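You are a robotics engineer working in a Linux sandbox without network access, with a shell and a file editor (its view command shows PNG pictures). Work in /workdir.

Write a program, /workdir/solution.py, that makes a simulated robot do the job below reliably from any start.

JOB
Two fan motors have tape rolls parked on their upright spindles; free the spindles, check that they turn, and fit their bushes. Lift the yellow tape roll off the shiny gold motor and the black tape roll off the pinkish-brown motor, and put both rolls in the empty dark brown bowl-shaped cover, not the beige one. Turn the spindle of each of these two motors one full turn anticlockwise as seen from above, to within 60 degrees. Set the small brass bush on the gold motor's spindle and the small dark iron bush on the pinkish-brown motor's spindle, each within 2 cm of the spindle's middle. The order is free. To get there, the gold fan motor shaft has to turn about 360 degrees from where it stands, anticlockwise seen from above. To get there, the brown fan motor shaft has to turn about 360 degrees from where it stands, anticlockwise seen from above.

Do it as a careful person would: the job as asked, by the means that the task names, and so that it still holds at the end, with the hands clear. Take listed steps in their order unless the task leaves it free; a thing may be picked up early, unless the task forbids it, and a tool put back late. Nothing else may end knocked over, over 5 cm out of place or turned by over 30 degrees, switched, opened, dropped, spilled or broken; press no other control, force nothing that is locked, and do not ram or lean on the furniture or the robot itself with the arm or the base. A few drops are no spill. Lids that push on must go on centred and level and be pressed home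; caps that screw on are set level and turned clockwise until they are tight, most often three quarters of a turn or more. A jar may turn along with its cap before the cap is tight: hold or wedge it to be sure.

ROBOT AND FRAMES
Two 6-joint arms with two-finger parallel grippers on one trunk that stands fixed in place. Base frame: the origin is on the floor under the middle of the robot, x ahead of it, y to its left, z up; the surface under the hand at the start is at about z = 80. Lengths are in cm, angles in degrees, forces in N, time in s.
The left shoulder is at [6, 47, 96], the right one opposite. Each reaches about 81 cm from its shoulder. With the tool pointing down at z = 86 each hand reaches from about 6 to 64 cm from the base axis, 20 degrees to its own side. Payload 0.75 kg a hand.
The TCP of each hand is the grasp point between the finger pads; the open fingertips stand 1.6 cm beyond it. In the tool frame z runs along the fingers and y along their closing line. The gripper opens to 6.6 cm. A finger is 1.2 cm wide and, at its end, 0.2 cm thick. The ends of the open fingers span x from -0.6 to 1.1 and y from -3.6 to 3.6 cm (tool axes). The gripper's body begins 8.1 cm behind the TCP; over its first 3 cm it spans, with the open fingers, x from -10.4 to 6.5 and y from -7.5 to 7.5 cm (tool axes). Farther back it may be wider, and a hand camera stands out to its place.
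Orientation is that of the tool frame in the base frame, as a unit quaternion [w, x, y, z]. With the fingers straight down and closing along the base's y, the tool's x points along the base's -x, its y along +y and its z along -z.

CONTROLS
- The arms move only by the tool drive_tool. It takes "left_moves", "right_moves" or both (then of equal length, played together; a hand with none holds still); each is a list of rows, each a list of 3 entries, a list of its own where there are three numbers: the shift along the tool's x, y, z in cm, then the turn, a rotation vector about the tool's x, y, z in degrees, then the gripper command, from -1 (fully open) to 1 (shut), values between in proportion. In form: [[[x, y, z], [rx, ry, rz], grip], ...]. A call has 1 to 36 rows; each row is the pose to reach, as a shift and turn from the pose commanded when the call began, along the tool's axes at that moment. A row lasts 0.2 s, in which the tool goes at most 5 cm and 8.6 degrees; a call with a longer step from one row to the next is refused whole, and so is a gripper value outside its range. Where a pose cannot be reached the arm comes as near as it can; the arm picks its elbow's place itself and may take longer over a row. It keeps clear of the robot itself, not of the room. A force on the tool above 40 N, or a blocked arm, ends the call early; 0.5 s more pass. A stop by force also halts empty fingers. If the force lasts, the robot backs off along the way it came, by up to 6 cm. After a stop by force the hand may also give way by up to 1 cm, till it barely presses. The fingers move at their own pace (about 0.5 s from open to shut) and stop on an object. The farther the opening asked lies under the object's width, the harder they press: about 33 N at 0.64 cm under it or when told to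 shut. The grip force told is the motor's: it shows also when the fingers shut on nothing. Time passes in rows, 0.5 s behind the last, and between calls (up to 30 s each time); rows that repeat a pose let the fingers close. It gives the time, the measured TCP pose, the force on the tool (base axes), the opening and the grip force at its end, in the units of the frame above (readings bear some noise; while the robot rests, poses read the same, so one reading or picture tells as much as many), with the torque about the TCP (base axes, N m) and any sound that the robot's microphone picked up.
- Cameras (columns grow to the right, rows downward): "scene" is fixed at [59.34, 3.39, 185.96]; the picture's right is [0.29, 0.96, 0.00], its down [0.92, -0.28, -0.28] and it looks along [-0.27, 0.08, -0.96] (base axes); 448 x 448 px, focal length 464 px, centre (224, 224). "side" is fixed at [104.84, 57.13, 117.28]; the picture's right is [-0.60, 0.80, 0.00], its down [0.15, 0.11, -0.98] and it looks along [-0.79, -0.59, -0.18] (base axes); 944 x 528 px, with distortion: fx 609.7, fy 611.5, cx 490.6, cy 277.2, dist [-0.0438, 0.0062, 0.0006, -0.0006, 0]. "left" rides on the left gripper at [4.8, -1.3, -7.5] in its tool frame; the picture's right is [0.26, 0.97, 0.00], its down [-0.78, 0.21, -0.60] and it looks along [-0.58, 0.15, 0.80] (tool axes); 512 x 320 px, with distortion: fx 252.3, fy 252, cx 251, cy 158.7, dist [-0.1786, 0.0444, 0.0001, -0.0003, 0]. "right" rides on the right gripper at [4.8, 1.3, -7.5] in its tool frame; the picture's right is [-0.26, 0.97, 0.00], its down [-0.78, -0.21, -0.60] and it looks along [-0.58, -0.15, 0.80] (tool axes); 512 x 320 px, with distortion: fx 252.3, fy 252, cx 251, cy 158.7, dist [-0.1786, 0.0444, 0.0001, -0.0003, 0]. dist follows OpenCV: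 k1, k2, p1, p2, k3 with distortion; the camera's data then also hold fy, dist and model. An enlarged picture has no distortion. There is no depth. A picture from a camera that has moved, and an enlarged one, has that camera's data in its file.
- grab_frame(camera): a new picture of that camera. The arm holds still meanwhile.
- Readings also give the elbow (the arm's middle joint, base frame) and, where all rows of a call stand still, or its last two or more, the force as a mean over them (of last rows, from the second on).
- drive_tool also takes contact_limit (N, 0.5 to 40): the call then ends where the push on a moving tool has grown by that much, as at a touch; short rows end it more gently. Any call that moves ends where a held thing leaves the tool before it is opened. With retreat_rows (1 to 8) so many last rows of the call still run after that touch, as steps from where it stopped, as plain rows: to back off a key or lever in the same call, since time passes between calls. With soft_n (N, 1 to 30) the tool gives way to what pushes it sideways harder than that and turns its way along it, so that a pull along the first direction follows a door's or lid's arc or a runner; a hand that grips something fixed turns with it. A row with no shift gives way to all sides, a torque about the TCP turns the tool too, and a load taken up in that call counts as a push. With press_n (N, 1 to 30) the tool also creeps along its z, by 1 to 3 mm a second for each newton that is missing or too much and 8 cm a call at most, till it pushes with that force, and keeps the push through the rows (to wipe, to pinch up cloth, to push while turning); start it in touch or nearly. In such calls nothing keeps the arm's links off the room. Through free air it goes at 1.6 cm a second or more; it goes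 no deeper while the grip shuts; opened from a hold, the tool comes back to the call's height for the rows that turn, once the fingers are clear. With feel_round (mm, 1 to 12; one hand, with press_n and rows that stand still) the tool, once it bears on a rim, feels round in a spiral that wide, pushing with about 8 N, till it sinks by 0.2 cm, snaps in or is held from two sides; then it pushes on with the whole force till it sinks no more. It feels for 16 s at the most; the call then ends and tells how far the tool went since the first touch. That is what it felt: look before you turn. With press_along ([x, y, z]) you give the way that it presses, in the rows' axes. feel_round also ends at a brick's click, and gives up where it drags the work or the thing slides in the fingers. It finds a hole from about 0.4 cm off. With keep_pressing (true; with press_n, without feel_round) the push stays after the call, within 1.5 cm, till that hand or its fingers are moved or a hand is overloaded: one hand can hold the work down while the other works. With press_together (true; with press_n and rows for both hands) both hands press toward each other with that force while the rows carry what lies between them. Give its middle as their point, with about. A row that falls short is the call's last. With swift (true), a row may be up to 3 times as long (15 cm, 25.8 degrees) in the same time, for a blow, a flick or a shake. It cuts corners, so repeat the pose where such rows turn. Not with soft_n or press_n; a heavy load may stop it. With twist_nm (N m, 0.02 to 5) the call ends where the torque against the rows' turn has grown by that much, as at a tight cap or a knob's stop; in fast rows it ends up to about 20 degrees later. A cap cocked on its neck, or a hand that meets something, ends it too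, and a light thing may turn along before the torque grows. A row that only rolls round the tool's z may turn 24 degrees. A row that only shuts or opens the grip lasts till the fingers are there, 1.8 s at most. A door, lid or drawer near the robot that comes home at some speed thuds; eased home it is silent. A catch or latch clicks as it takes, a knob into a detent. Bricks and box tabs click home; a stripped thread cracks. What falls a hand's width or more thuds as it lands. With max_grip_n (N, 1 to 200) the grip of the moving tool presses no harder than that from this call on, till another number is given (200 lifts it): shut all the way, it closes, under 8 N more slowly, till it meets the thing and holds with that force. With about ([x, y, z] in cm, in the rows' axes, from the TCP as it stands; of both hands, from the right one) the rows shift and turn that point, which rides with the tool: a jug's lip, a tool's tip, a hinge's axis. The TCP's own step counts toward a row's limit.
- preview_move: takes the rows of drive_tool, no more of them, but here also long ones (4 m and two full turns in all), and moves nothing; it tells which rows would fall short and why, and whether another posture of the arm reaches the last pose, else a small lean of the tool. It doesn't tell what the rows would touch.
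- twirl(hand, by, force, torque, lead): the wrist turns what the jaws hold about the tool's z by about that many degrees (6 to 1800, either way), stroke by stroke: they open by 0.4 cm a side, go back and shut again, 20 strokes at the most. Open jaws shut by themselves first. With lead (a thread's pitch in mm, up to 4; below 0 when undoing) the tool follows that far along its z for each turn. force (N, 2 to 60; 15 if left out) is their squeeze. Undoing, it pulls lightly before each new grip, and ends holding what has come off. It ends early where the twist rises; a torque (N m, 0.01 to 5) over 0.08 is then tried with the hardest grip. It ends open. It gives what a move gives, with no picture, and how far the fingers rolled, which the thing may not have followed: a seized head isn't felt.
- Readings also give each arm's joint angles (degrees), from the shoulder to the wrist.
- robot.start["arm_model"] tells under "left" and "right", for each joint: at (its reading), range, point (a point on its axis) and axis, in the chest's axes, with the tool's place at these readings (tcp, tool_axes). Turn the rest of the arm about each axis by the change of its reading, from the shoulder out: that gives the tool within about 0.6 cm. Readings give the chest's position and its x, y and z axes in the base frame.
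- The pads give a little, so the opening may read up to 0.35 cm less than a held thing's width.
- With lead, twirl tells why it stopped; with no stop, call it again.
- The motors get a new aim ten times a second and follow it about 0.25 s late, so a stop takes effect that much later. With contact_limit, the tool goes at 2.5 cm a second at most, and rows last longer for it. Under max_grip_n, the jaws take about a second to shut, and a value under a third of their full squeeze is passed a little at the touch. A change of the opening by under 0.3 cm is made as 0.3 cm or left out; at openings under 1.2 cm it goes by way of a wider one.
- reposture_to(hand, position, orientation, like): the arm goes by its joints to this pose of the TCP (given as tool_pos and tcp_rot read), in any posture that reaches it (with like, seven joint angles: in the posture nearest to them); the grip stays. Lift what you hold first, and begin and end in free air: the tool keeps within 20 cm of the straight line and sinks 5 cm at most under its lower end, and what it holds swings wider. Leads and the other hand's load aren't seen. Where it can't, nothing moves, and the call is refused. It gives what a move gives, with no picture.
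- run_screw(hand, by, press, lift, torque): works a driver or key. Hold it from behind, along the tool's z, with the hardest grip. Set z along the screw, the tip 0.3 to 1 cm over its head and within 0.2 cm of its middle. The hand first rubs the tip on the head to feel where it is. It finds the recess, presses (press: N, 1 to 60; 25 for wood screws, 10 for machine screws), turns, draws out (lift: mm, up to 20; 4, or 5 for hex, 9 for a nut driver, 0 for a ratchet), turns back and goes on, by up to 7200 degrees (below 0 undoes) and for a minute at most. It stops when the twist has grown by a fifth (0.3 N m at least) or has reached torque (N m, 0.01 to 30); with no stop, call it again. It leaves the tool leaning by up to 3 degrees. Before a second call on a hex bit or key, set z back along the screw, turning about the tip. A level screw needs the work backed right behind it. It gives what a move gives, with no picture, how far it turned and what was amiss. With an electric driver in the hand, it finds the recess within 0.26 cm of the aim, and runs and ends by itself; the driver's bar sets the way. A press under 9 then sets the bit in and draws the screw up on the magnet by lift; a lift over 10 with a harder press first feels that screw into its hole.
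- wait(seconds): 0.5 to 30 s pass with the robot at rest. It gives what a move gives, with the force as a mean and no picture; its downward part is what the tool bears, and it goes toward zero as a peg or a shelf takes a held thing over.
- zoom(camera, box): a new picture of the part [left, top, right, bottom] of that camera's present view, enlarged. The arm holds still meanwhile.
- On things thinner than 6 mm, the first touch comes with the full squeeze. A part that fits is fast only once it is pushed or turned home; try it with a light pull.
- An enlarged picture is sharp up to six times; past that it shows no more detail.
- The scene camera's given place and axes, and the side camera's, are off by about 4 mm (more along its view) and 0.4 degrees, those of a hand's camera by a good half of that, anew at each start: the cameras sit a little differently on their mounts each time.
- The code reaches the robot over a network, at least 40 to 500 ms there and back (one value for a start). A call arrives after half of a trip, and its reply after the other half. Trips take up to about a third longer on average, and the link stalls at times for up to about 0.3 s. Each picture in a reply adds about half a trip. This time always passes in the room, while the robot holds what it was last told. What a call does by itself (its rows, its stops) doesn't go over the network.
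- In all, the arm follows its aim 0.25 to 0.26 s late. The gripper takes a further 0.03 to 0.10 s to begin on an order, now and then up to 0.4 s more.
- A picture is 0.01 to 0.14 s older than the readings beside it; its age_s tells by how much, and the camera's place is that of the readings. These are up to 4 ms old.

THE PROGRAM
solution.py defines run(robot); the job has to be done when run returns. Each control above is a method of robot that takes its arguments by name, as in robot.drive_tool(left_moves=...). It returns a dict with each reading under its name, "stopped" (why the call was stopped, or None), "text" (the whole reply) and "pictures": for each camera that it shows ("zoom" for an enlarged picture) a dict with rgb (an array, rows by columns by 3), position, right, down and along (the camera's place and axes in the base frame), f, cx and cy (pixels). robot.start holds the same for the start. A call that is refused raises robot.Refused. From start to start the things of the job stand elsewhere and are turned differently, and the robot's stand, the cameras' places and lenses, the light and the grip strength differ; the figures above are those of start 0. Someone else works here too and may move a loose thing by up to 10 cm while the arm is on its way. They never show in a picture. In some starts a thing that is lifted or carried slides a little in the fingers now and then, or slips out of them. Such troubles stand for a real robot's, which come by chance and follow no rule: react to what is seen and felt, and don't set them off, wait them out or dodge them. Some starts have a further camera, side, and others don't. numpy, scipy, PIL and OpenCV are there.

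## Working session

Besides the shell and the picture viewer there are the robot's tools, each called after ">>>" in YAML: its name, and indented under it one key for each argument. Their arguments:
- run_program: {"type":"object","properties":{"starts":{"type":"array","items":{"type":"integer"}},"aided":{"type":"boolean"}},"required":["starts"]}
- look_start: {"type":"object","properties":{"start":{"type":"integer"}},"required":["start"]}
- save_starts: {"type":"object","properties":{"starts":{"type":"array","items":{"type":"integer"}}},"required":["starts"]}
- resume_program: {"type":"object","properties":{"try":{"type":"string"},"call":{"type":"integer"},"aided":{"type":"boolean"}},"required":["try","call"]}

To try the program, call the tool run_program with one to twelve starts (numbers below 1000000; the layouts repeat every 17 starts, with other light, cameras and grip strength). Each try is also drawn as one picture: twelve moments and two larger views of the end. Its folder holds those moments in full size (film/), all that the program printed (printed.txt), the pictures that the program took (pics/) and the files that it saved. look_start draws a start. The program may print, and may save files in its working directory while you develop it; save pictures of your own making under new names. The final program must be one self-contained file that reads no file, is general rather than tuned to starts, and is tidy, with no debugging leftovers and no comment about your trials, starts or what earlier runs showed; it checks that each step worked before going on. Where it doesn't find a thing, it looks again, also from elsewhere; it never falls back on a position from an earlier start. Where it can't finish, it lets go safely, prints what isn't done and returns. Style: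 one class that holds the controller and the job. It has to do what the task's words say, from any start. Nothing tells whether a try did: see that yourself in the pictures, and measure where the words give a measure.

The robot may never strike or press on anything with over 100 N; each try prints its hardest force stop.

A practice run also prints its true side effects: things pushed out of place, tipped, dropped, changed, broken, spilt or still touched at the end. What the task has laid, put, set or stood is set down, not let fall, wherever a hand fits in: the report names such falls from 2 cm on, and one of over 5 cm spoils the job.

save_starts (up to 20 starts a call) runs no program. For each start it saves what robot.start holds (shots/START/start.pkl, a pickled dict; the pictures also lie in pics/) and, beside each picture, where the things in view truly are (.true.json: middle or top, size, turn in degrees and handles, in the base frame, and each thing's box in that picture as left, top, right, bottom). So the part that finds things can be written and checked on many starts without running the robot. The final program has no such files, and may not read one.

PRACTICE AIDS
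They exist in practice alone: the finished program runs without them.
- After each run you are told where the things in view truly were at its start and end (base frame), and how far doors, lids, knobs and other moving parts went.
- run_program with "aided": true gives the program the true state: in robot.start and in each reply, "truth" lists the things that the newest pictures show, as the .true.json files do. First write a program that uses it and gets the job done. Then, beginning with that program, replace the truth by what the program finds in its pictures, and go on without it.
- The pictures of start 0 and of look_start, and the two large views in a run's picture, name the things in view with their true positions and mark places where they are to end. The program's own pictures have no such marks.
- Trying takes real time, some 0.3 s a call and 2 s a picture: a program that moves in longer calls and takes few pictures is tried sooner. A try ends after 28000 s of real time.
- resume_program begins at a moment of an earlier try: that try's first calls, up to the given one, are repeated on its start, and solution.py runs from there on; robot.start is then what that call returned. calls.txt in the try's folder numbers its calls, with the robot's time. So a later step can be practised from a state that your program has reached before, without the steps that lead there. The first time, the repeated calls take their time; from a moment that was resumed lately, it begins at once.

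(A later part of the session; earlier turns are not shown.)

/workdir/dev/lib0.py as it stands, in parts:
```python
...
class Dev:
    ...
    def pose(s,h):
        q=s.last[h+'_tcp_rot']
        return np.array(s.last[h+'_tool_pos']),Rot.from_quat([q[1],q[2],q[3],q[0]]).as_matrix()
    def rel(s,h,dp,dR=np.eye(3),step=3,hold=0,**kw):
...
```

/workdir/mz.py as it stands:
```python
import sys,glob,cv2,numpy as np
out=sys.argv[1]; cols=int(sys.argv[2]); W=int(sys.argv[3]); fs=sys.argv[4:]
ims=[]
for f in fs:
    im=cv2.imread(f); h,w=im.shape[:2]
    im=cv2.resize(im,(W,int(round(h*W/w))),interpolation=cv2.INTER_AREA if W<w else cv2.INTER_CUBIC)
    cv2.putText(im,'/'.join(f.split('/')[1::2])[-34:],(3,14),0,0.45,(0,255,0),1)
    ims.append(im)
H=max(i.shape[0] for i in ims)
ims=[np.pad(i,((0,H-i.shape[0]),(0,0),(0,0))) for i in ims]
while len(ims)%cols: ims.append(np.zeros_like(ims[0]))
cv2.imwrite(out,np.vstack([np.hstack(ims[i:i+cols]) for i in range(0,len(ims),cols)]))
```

View /workdir/pics/a.png

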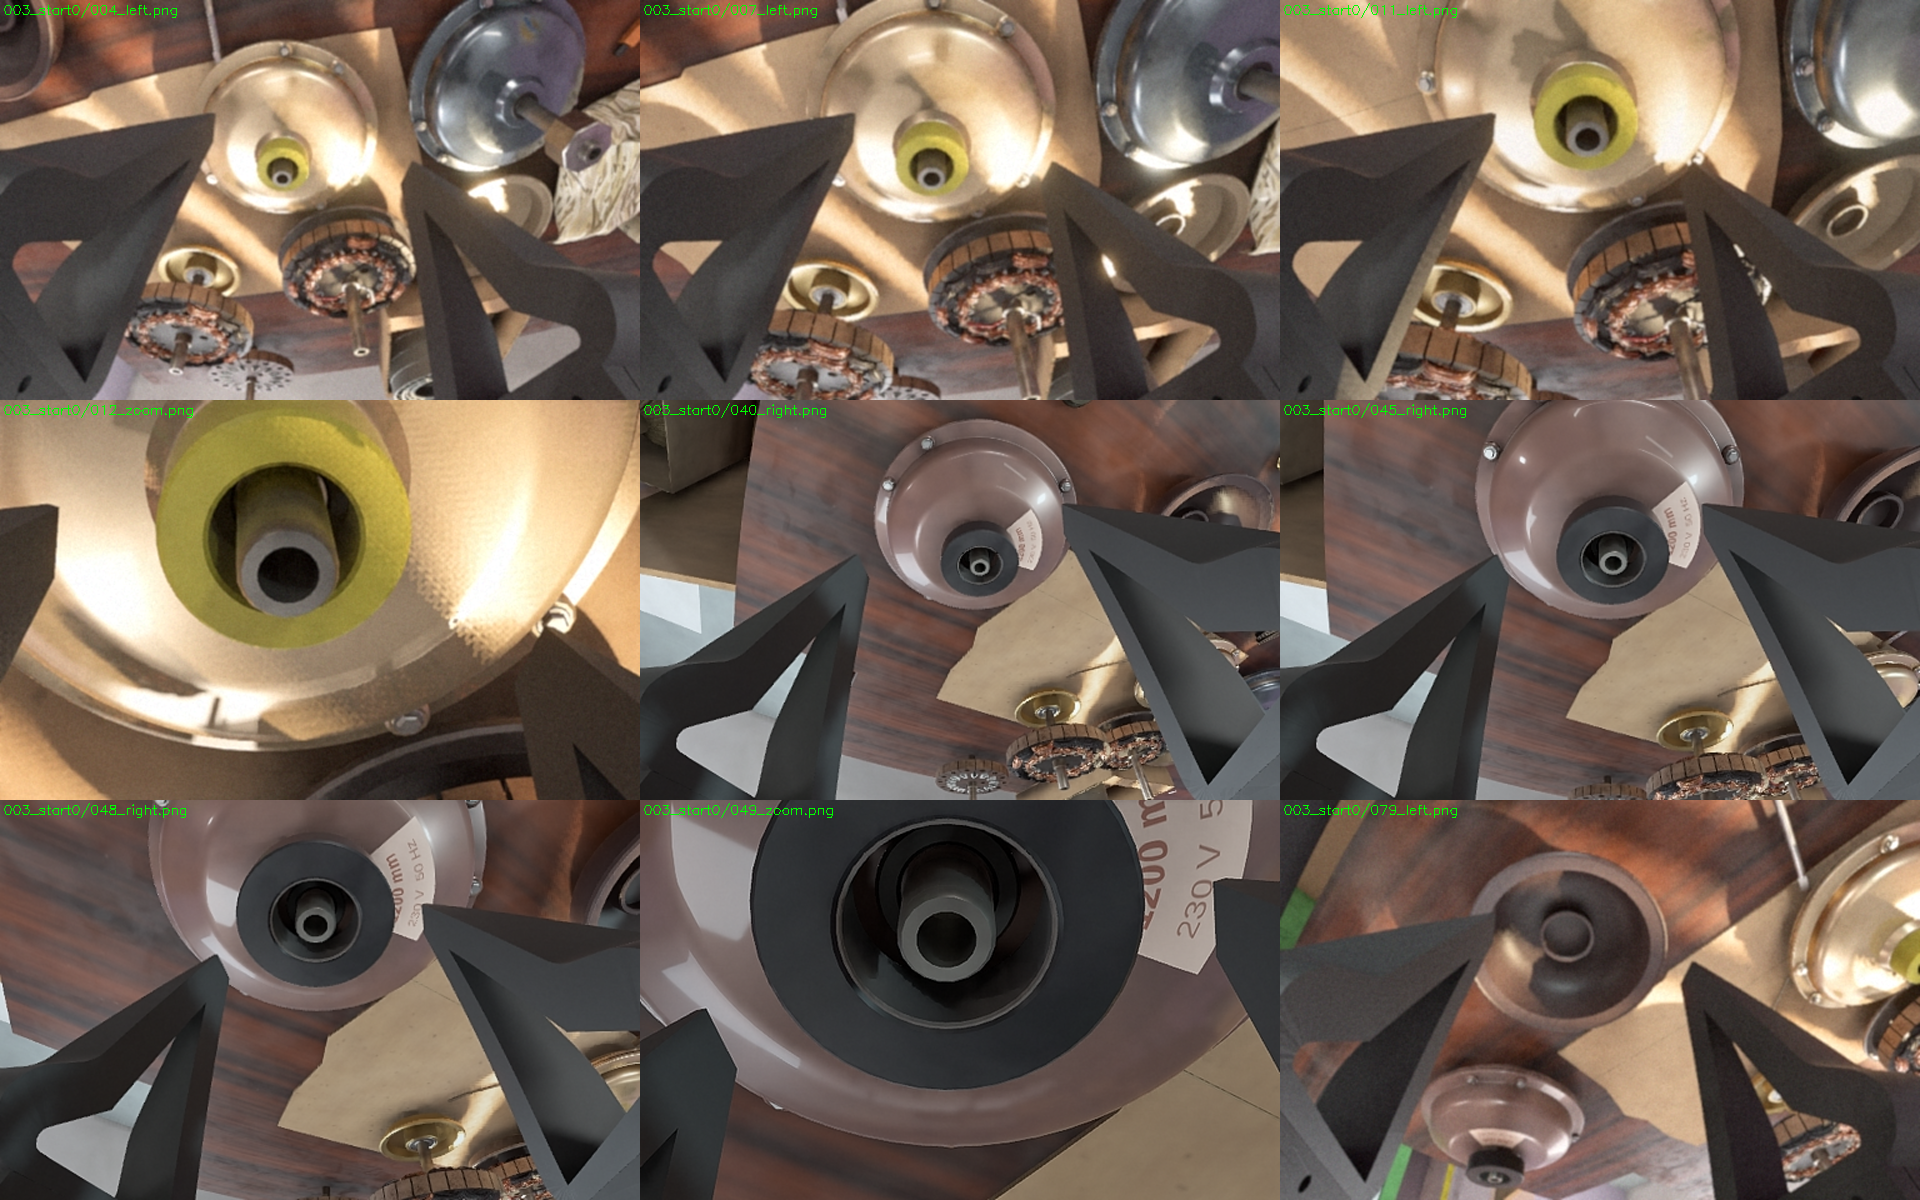

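View /workdir/pics/b.png

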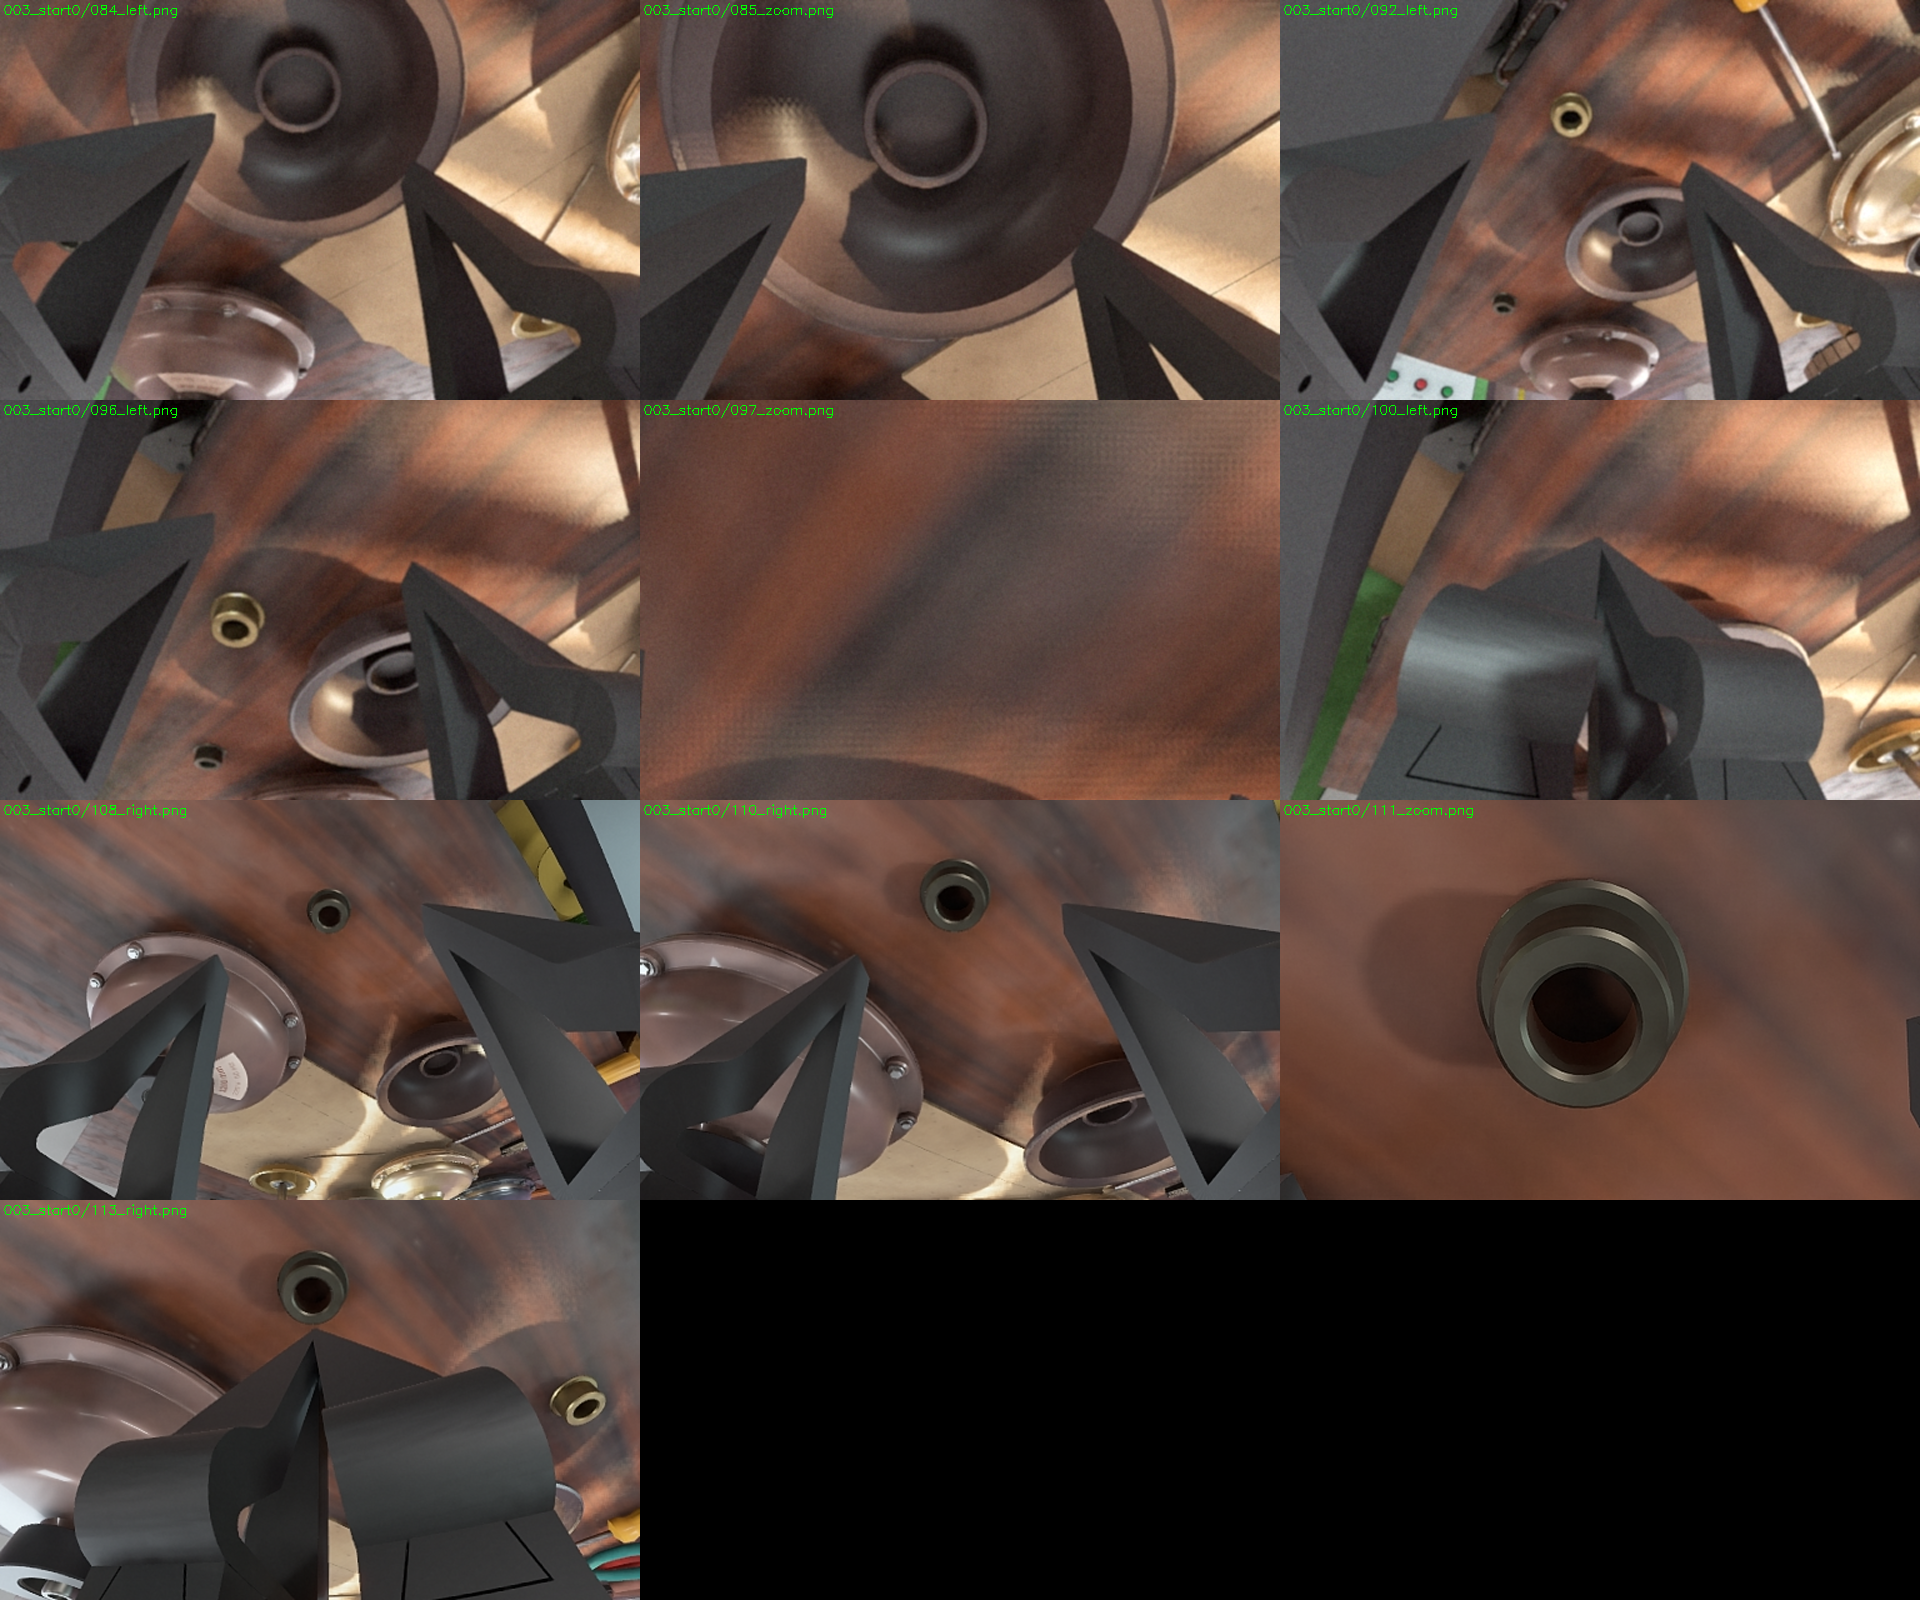

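```bash
cd /workdir; cat > dev/geo.py <<'E'
import numpy as np, cv2, json, pickle
from scipy.spatial.transform import Rotation as Rot
from scipy.ndimage import map_coordinates
from scipy.optimize import minimize
def load(f):
    p=json.load(open(f[:-4]+'.json'))
    for k in('position','right','down','along','dist'):
        if k in p:p[k]=np.array(p[k],float)
    p['rgb']=cv2.imread(f)[:,:,::-1].copy(); return p
def project(p,X):
    d=np.asarray(X,float)-p['position']
    z=d@p['along'];x=d@p['right']/z;y=d@p['down']/z
    if 'dist' in p:
        k1,k2=p['dist'][:2];r2=x*x+y*y;s=1+k1*r2+k2*r2*r2;x,y=x*s,y*s
    return np.stack([p['cx']+p['f']*x,p['cy']+p.get('fy',p['f'])*y],-1)
def frame(a):
    a=np.asarray(a,float)/np.linalg.norm(a);u=np.cross([0,1,0],a);u/=np.linalg.norm(u);return u,np.cross(a,u),a
def circle(c,a,r,z,n=90):
    u,v,a=frame(a);t=np.arange(n)*2*np.pi/n
    return np.asarray(c)+z*a+r*(np.outer(np.cos(t),u)+np.outer(np.sin(t),v))
def tensor(p,s=1.0,eps=2.0):
    im=cv2.GaussianBlur(p['rgb'].astype(np.float32),(0,0),s)
    gx=cv2.Sobel(im,-1,1,0)/8;gy=cv2.Sobel(im,-1,0,1)/8
    a=(gx*gx-gy*gy).sum(2);b=(2*gx*gy).sum(2);m=(gx*gx+gy*gy).sum(2)
    w=1/(np.sqrt(m)+1e-6)/(np.sqrt(m)+eps*3)
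    return a*w,b*w
def cscore(p,T,c,a,r,z,n=90):
    uv=project(p,circle(c,a,r,z,n));t=np.roll(uv,-1,0)-np.roll(uv,1,0);t/=np.linalg.norm(t,axis=1)[:,None]
    nx,ny=t[:,1],-t[:,0];co=[uv[:,1]-.5,uv[:,0]-.5]
    return (map_coordinates(T[0],co,order=1)*(nx*nx-ny*ny)+map_coordinates(T[1],co,order=1)*2*nx*ny).mean()
def overlay(p,c,a,circs,S=2,im=None,col=(0,255,0)):
    if im is None: im=cv2.resize(p['rgb'][:,:,::-1],None,fx=S,fy=S,interpolation=cv2.INTER_CUBIC)
    for r,z in circs:
        for q in project(p,circle(c,a,r,z,60)): cv2.circle(im,(int(q[0]*S),int(q[1]*S)),1,col,-1)
    return im
def rzmap(p,c,a,rs,zs,s=1.0):
    T=tensor(p,s);return np.array([[cscore(p,T,c,a,r,z) for r in rs] for z in zs])
def peaks(M,rs,zs,n=10):
    from scipy.ndimage import maximum_filter
    I=np.argwhere(M==maximum_filter(M,5));I=sorted(I,key=lambda i:-M[tuple(i)])[:n]
    return [(round(rs[j],2),round(zs[i],2),round(M[i,j],2)) for i,j in I]
def fitpos(p,c,a,circs,dof='xy',rng=1.5):
    c=np.array(c,float);a=np.array(a,float)
    T=tensor(p,3.);best=None
    e1,e2=p['right'],p['down'];e3=(c-p['position'])/np.linalg.norm(c-p['position'])
    for dx in np.arange(-rng,rng,rng/15):
        for dy in np.arange(-rng,rng,rng/15):
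            s=sum(cscore(p,T,c+dx*e1+dy*e2,a,r,z,40) for r,z in circs)
            if best is None or s>best[0]:best=(s,dx,dy)
    x=np.array([best[1],best[2],0,0,0.])
    def un(x): 
        return c+x[0]*e1+x[1]*e2+(x[2]*e3*5 if 'z' in dof else 0), (Rot.from_rotvec([x[3]*.5,x[4]*.5,0]).apply(a) if 't' in dof else a)
    for s in(3,1.5,1.):
        T=tensor(p,s)
        x=minimize(lambda x:-sum(cscore(p,T,*un(x),r,z) for r,z in circs),x,method='Nelder-Mead',options=dict(initial_simplex=np.vstack([x,x+np.eye(5)*.02*s]),xatol=1e-3,fatol=1e-4)).x
    return un(x)
E
cat > dev/g1.py <<'E'
from geo import *
D='../runs/002_start0/pics/%03d_zoom.png'
Z=[0,0,1]
for name,ids,c,circs,rs,zs in [('yellow',(1,6),[53.5,30.2,86.4],[(2,1.8)],np.arange(.3,3,.02),np.arange(-1,3.6,.04)),
  ('black',(2,7),[48,-12,88.4],[(2.85,1.8)],np.arange(.3,3.2,.02),np.arange(-1,3,.04)),
  ('brass',(3,8),[25.5,13.5,80],[(1.3,1.4),(.85,1.4)],np.arange(.5,1.8,.01),np.arange(-.3,1.7,.02)),
  ('bowl',(5,10),[37,9,80],[(6.65,4.5)],np.arange(1,7.3,.04),np.arange(-.3,5,.08))]:
    ims=[]
    for i in ids:
        p=load(D%i);cc,a=fitpos(p,c,Z,circs)
        M=rzmap(p,cc,Z,rs,zs);print(name,i,np.round(cc-c,2),[tuple(map(float,q)) for q in peaks(M,rs,zs)])
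E
cd dev; time python3 g1.py
```

```text
yellow 1 [-0.45 -0.15  0.11] [(0.44, 2.96, 0.87), (1.26, 1.92, 0.83), (1.2, 1.72, 0.83), (0.72, 3.04, 0.71), (0.78, 2.72, 0.65), (2.0, 1.8, 0.63), (0.58, 3.56, 0.57), (1.08, 1.0, 0.54), (0.74, 1.96, 0.53), (2.06, 0.04, 0.5)]
yellow 6 [-0.23  0.38 -0.24] [(0.44, 2.96, 0.88), (0.68, 2.96, 0.72), (2.02, 1.8, 0.67), (1.28, 1.88, 0.59), (0.58, 3.04, 0.56), (1.18, 1.8, 0.53), (1.92, 1.88, 0.48), (2.42, -0.52, 0.43), (2.0, 0.08, 0.4), (0.3, 2.88, 0.37)]
black 2 [-0.41 -0.22  0.1 ] [(1.7, 1.08, 0.69), (0.56, 0.92, 0.65), (0.58, 2.0, 0.64), (1.62, 1.44, 0.63), (0.82, 1.08, 0.62), (1.52, 0.84, 0.61), (1.58, 0.56, 0.6), (1.58, 1.68, 0.6), (1.64, 0.32, 0.59), (0.68, 0.28, 0.57)]
black 7 [-0.38  0.54 -0.12] [(0.5, 2.04, 0.57), (1.48, 1.72, 0.42), (2.86, 1.8, 0.41), (0.3, 2.32, 0.39), (1.6, 1.76, 0.39), (0.76, 2.48, 0.38), (2.46, 1.56, 0.37), (3.16, 1.76, 0.36), (1.76, 1.8, 0.35), (0.36, 1.84, 0.35)]
brass 3 [-0.36 -0.3   0.07] [(0.79, 1.38, 0.88), (1.22, 1.54, 0.87), (0.85, 1.56, 0.85), (1.29, 1.36, 0.77), (1.54, 0.48, 0.71), (1.61, 0.28, 0.68), (1.44, 0.84, 0.58), (1.05, 0.6, 0.57), (1.25, 0.12, 0.55), (1.47, -0.26, 0.55)]
brass 8 [-0.32  0.49 -0.2 ] [(0.75, 1.42, 0.81), (1.22, 1.5, 0.72), (1.3, 1.42, 0.72), (0.86, 1.5, 0.67), (1.03, 1.58, 0.6), (1.61, 0.2, 0.51), (1.06, 1.26, 0.5), (1.09, 1.28, 0.5), (0.88, 1.34, 0.49), (1.54, 0.3, 0.48)]
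bowl 5 [-0.01 -0.26 -0.02] [(2.08, 3.14, 0.78), (1.76, 3.06, 0.75), (1.92, 2.18, 0.7), (1.92, 3.86, 0.65), (6.8, 4.98, 0.49), (2.32, 0.5, 0.47), (5.68, 4.98, 0.45), (2.28, 4.58, 0.44), (2.44, 1.38, 0.44), (1.56, 0.42, 0.43)]
bowl 10 [-0.13  0.19 -0.04] [(6.68, 4.5, 0.47), (6.96, 4.1, 0.36), (7.08, 4.18, 0.36), (7.24, 4.42, 0.36), (6.36, 4.74, 0.34), (6.76, 4.02, 0.33), (6.12, 4.1, 0.33), (1.0, 1.86, 0.32), (1.24, 1.54, 0.32), (6.48, 3.86, 0.31)]
real	0m20.401s
user	0m17.888s
sys	0m0.306s
```

```bash
cd /workdir/dev; cat > g2.py <<'E'
from geo import *
D='../runs/003_start0/pics/%s.png'
Z=[0,0,1]
Y=[(2,1.8),(1.22,1.8),(.44,3.0),(.7,3.0)]
K=[(2.85,1.8),(1.6,1.8),(.44,2.2),(.7,2.2)]
B=[(.8,1.4),(1.28,1.4),(1.6,.15)]
W=[(6.68,4.5),(5.6,4.5),(2.1,2.2),(1.8,2.2)]
ims=[]
for f,c,circs in [('004_left',[53.5,30.2,86.4],Y),('011_left',[53.5,30.2,86.4],Y),('012_zoom',[53.5,30.2,86.4],Y),('040_right',[48,-12,88.4],K),('048_right',[48,-12,88.4],K),('049_zoom',[48,-12,88.4],K),
   ('079_left',[37,9,80],W),('110_right',[33.3,-10.1,80],B),('111_zoom',[33.3,-10.1,80],B)]:
    p=load(D%f);cc,a=fitpos(p,c,Z,circs,'xyzt',2.5)
    print(f,np.round(cc-c,2),np.round(np.degrees(a[:2]),1),np.round(np.linalg.norm(c-p['position']),1))
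    im=overlay(p,c,Z,circs,S=1.25,col=(0,0,255));ims.append(overlay(p,cc,a,circs,S=1.25,im=im))
cv2.imwrite('../pics/a.png',np.vstack([np.hstack(ims[i:i+3]) for i in (0,3,6)]))
E
time python3 g2.py; cd ..; python3 mz.py pics/b.png 2 944 runs/002_start0/pics/0{06,07,08,10}_zoom.png
```

```text
004_left [ 0.37 -0.48 -0.26] [-1.4  3.2] 25.8
011_left [ 0.13 -0.33 -0.22] [1.  2.5] 13.8
012_zoom [ 0.1  -0.35 -0.13] [0.9 2.9] 13.8
040_right [-0.34 -0.21 -0.17] [-0.  -2.2] 25.8
048_right [-0.43 -0.07  0.14] [-0.3 -0.5] 13.9
049_zoom [-0.45 -0.08  0.27] [-1.5 -1.5] 13.9
079_left [-0.8  -0.44  0.72] [2.8 3.5] 26.0
110_right [-0.26 -0.07 -0.16] [-7.1 -2.4] 15.0
111_zoom [-0.44 -0.16 -0.06] [-0.5 -0.2] 15.0
real	0m8.364s
user	0m7.764s
sys	0m0.134s
```

View /workdir/pics/a.png

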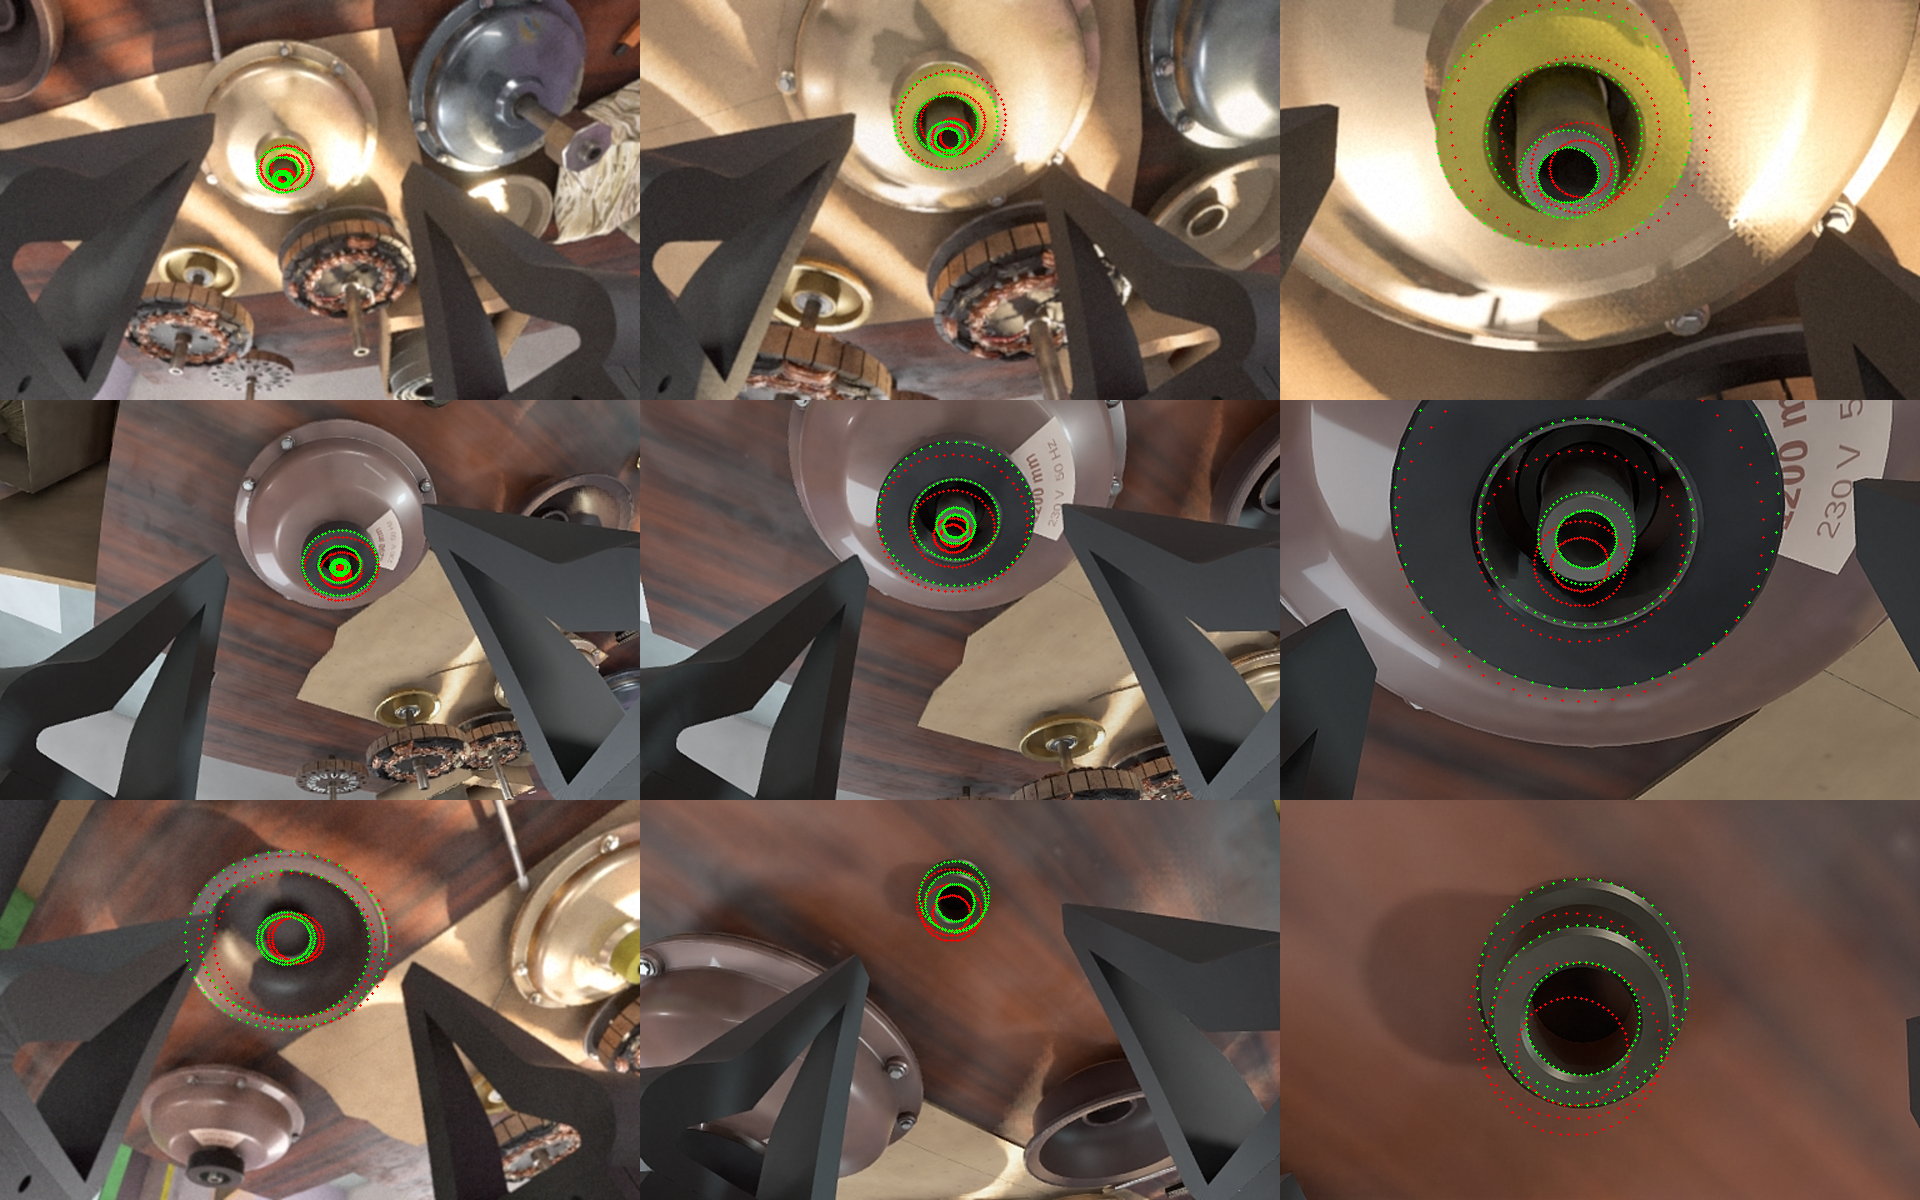

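View /workdir/pics/b.png

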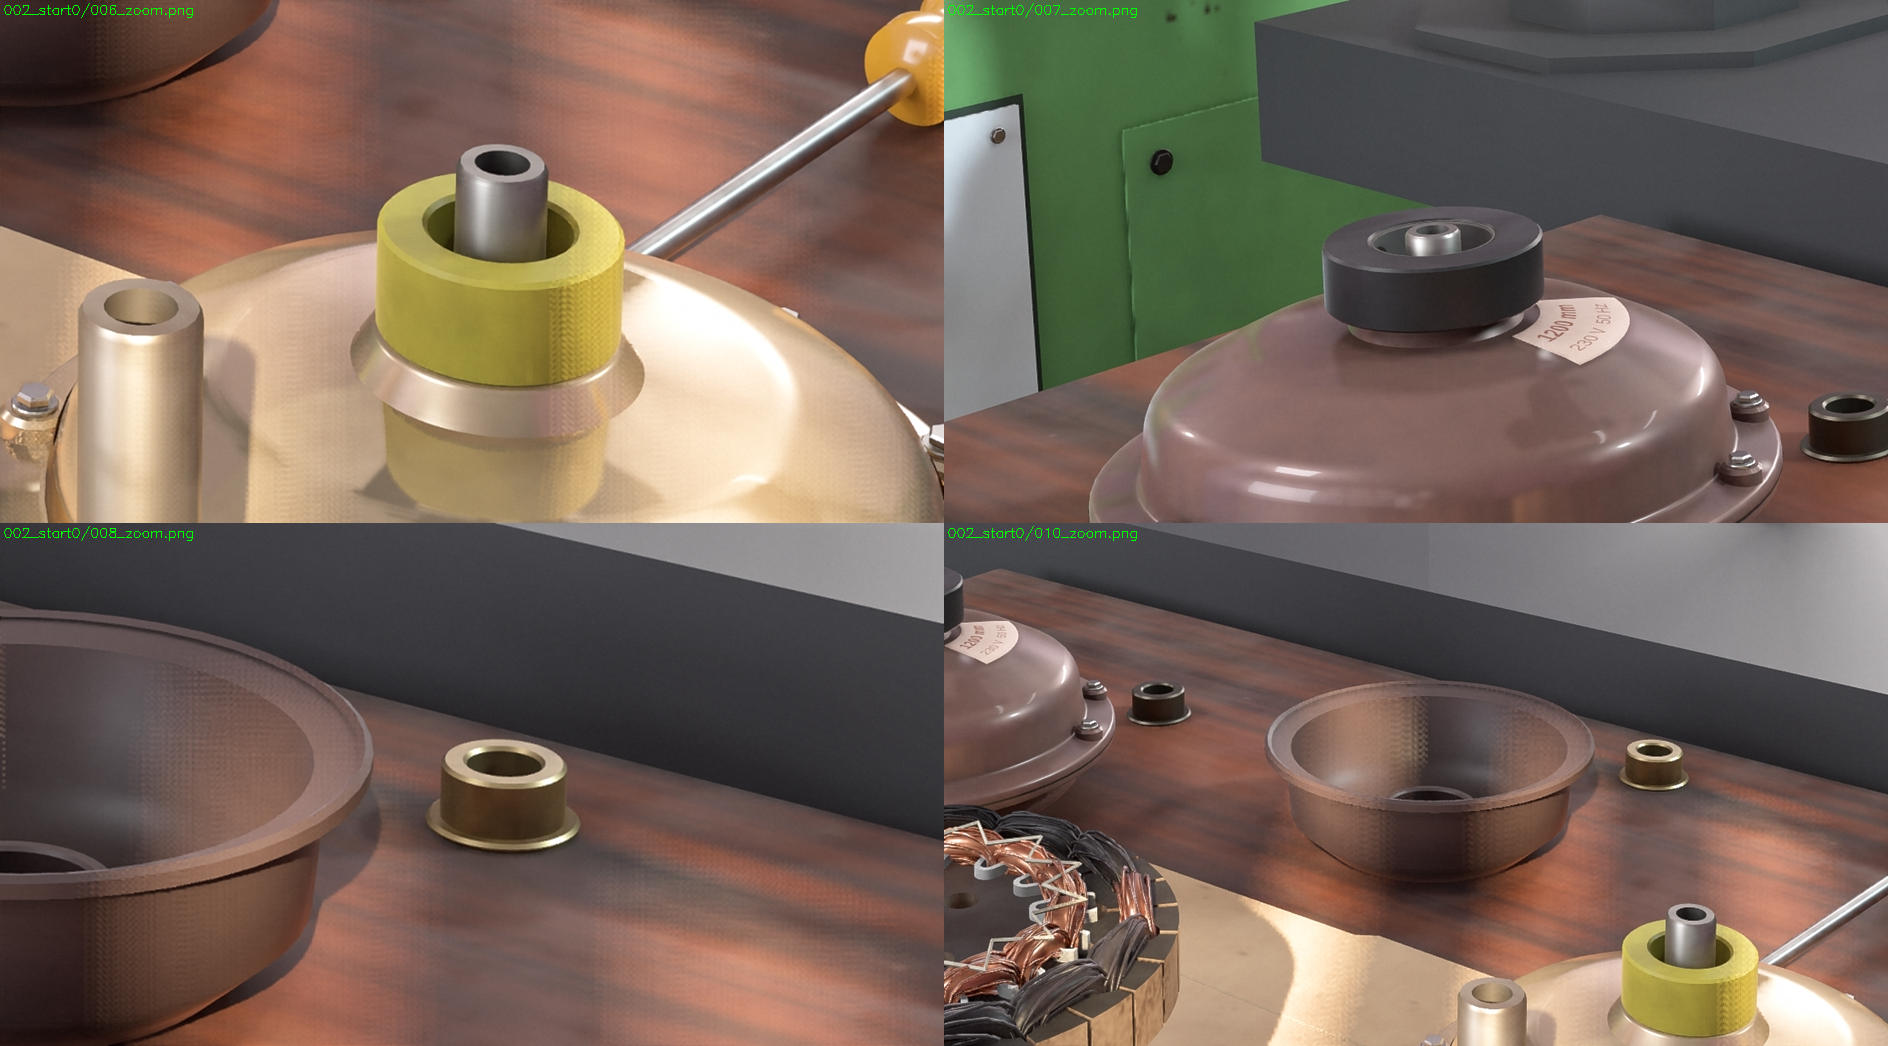

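```bash
cd /workdir/dev; cat > g3.py <<'E'
from geo import *
import glob
ims=[]
for h in('left','right'):
    st=[]
    for s in range(17):
        d=pickle.load(open(f'../shots/{s}/start.pkl','rb'));p=d['pictures'][h]
        q=d[h+'_tcp_rot'];R=Rot.from_quat([q[1],q[2],q[3],q[0]]).as_matrix()
        print(h,s,np.round(R.T@(p['position']-d[h+'_tool_pos']),2),np.round(R.T@p['along'],3),np.round(R.T@p['right'],3),p['f'],p['cx'],p['cy'],p['dist'][:2],p['rgb'].shape) if s<4 else 0
        st.append(p['rgb'][:,:,::-1])
    for s in (1,5,9): ims.append(st[s])
cv2.imwrite('../pics/a.png',np.vstack([np.hstack(ims[i:i+3]) for i in (0,3)]))
a=cv2.imread('../runs/003_start0/pics/048_right.png');b=cv2.imread('../runs/003_start0/pics/011_left.png')
def big(a):
    a=(255*(a/255.)**.6).astype(np.uint8)
    a=cv2.resize(a,None,fx=3,fy=3,interpolation=cv2.INTER_CUBIC)
    for x in range(0,512,50): cv2.putText(a,str(x),(x*3,12),0,.4,(0,255,0),1);cv2.line(a,(x*3,0),(x*3,20),(0,255,0))
    for y in range(0,320,50): cv2.putText(a,str(y),(0,y*3),0,.4,(0,255,0),1);cv2.line(a,(0,y*3),(20,y*3),(0,255,0))
    return a
cv2.imwrite('../pics/b.png',big(a))
E
python3 g3.py
```

```text
left 0 [ 4.82 -1.3  -7.59] [-0.576  0.152  0.803] [ 0.255  0.967 -0.   ] 252.3 251.0 158.7 [-0.1786  0.0444] (320, 512, 3)
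left 1 [ 4.8  -1.18 -7.58] [-0.578  0.152  0.802] [ 0.255  0.967 -0.   ] 252.3 251.0 158.7 [-0.1786  0.0444] (320, 512, 3)
left 2 [ 4.73 -1.33 -7.59] [-0.577  0.154  0.802] [ 0.256  0.967 -0.001] 252.3 251.0 158.7 [-0.1786  0.0444] (320, 512, 3)
left 3 [ 4.79 -1.2  -7.6 ] [-0.577  0.151  0.802] [0.257 0.966 0.003] 252.3 251.0 158.7 [-0.1786  0.0444] (320, 512, 3)
right 0 [ 4.87  1.21 -7.49] [-0.576 -0.154  0.803] [-0.257  0.966  0.   ] 252.3 251.0 158.7 [-0.1786  0.0444] (320, 512, 3)
right 1 [ 4.83  1.41 -7.46] [-0.577 -0.153  0.802] [-0.258  0.966 -0.001] 252.3 251.0 158.7 [-0.1786  0.0444] (320, 512, 3)
right 2 [ 4.68  1.08 -7.46] [-0.575 -0.153  0.803] [-0.257  0.966  0.001] 252.3 251.0 158.7 [-0.1786  0.0444] (320, 512, 3)
right 3 [ 4.84  1.45 -7.49] [-0.579 -0.155  0.801] [-0.255  0.967  0.002] 252.3 251.0 158.7 [-0.1786  0.0444] (320, 512, 3)
```

View /workdir/pics/a.png

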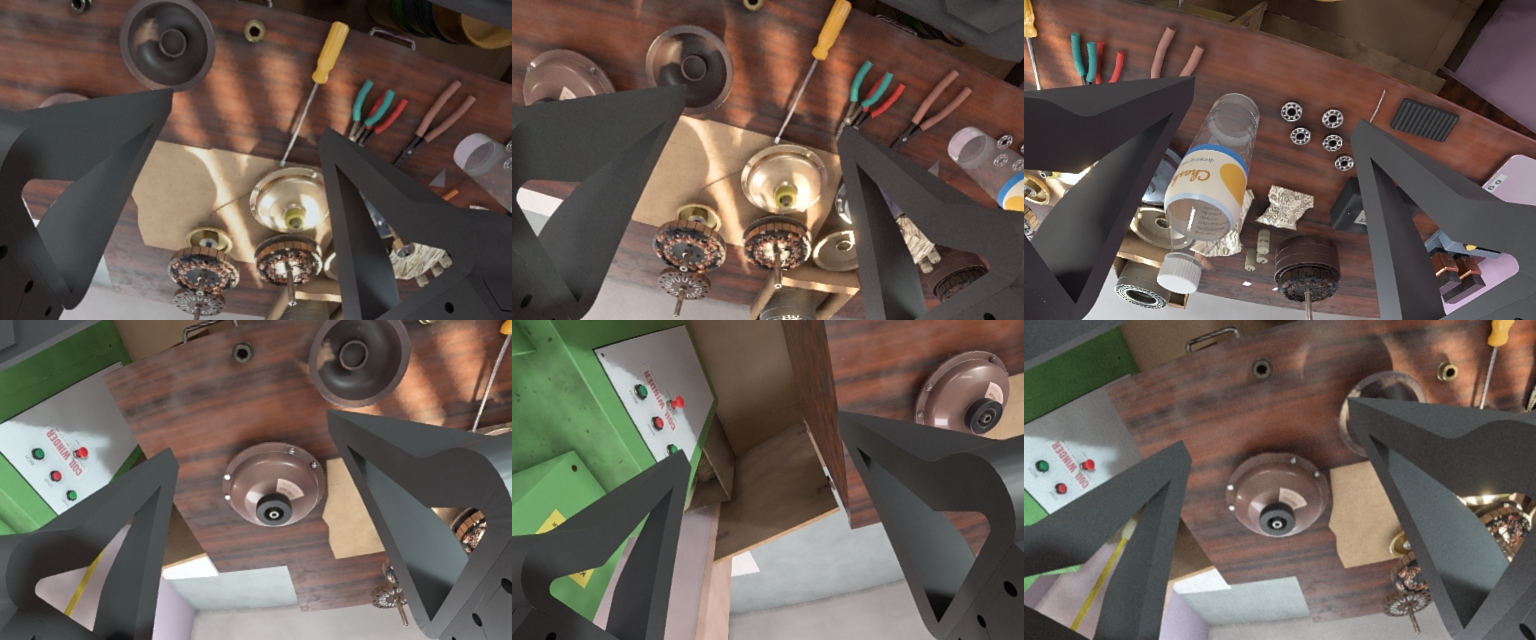

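View /workdir/pics/b.png

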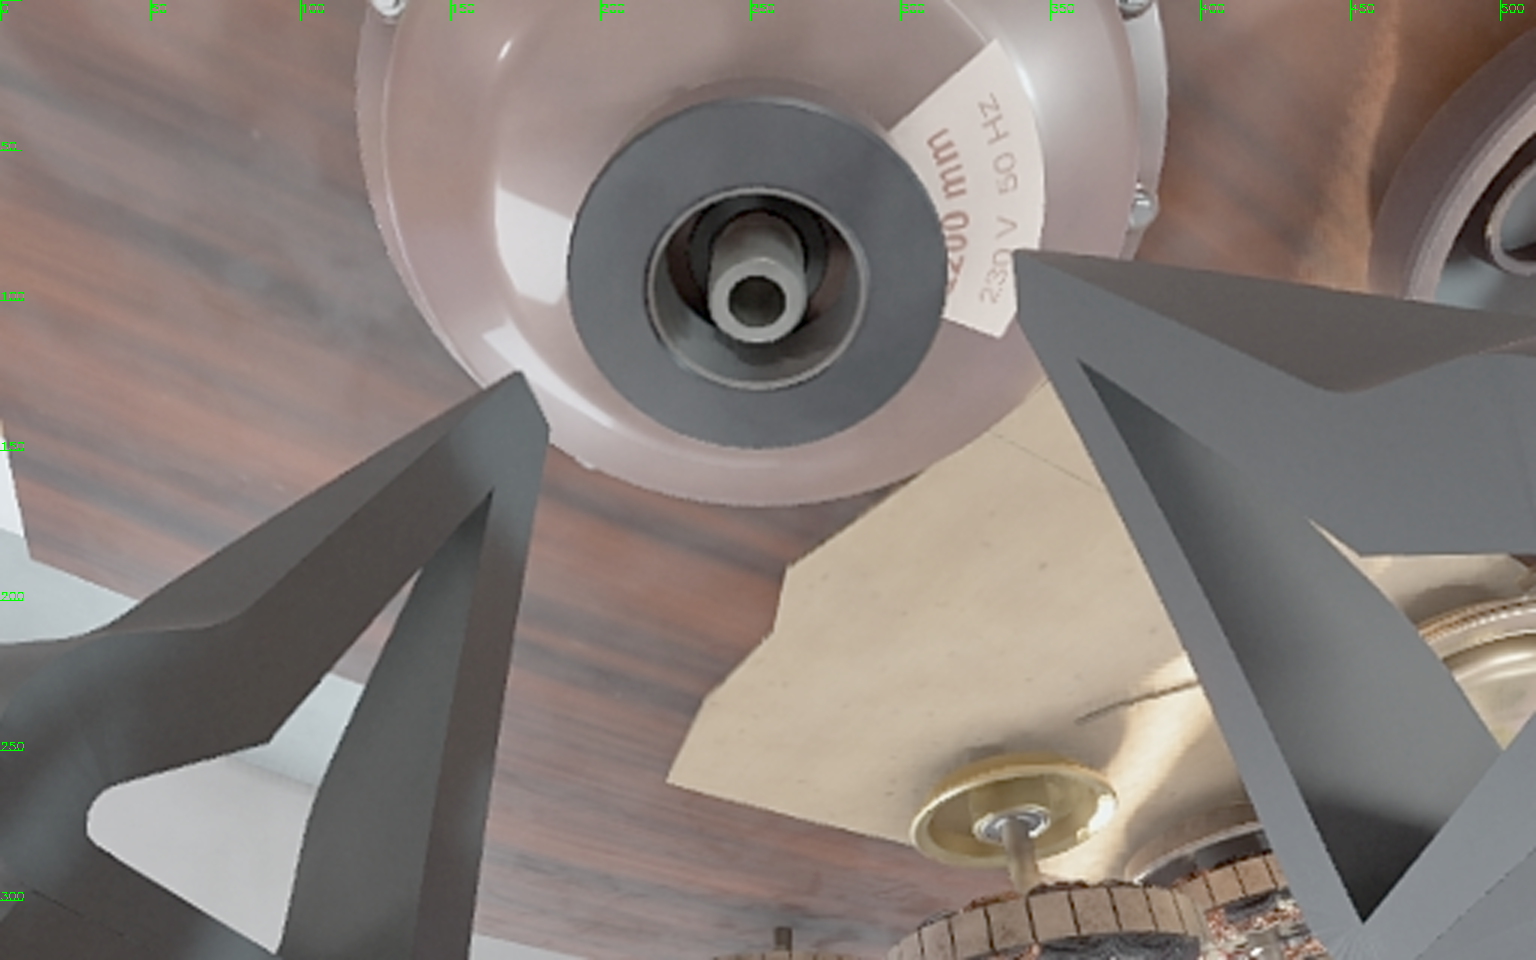

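```bash
cd /workdir/dev; cat > g4.py <<'E'
from geo import *
def toolcam(d,h):
    p=dict(d['pictures'][h]);q=d[h+'_tcp_rot'];R=Rot.from_quat([q[1],q[2],q[3],q[0]]).as_matrix()
    p['position']=R.T@(p['position']-d[h+'_tool_pos'])
    for k in('right','down','along'):p[k]=R.T@p[k]
    return p
def ray(p,uv):
    K=np.array([[p['f'],0,p['cx']],[0,p['fy'],p['cy']],[0,0,1]])
    x,y=cv2.undistortPointsIter(np.array([[uv]],float),K,p['dist'],None,None,(3,50,1e-9))[0,0]
    return x*p['right']+y*p['down']+p['along']
if __name__=='__main__':
    d=pickle.load(open('../shots/0/start.pkl','rb'));p=toolcam(d,'right')
    for y,pts in[(-3.3,[(173.7,123.7),(183,142.7),(156.3,320),(164.3,162.7),(137,320),(78,207),(42,203)]),(3.3,[(338,83.3),(339.3,105),(441,320),(360,120),(455,307),(440,129),(512,104)])]:
        for uv in pts:
            r=ray(p,uv);print(uv,np.round(p['position']+r*(y-p['position'][1])/r[1],2))
E
python3 g4.py
```

```text
(173.7, 123.7) [ 0.8  -3.3   1.89]
(183, 142.7) [-0.21 -3.3   1.89]
(156.3, 320) [-1.67 -3.3  -5.06]
(164.3, 162.7) [ 0.35 -3.3  -0.28]
(137, 320) [-0.83 -3.3  -5.36]
(78, 207) [ 2.22 -3.3  -4.19]
(42, 203) [ 2.9  -3.3  -4.72]
(338, 83.3) [1.4  3.3  0.55]
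(339.3, 105) [0.55 3.3  0.63]
(441, 320) [-0.37  3.3  -6.18]
(360, 120) [ 1.09  3.3  -1.5 ]
(455, 307) [ 0.37  3.3  -6.23]
(440, 129) [ 2.77  3.3  -4.79]
(512, 104) [ 3.57  3.3  -5.68]
```

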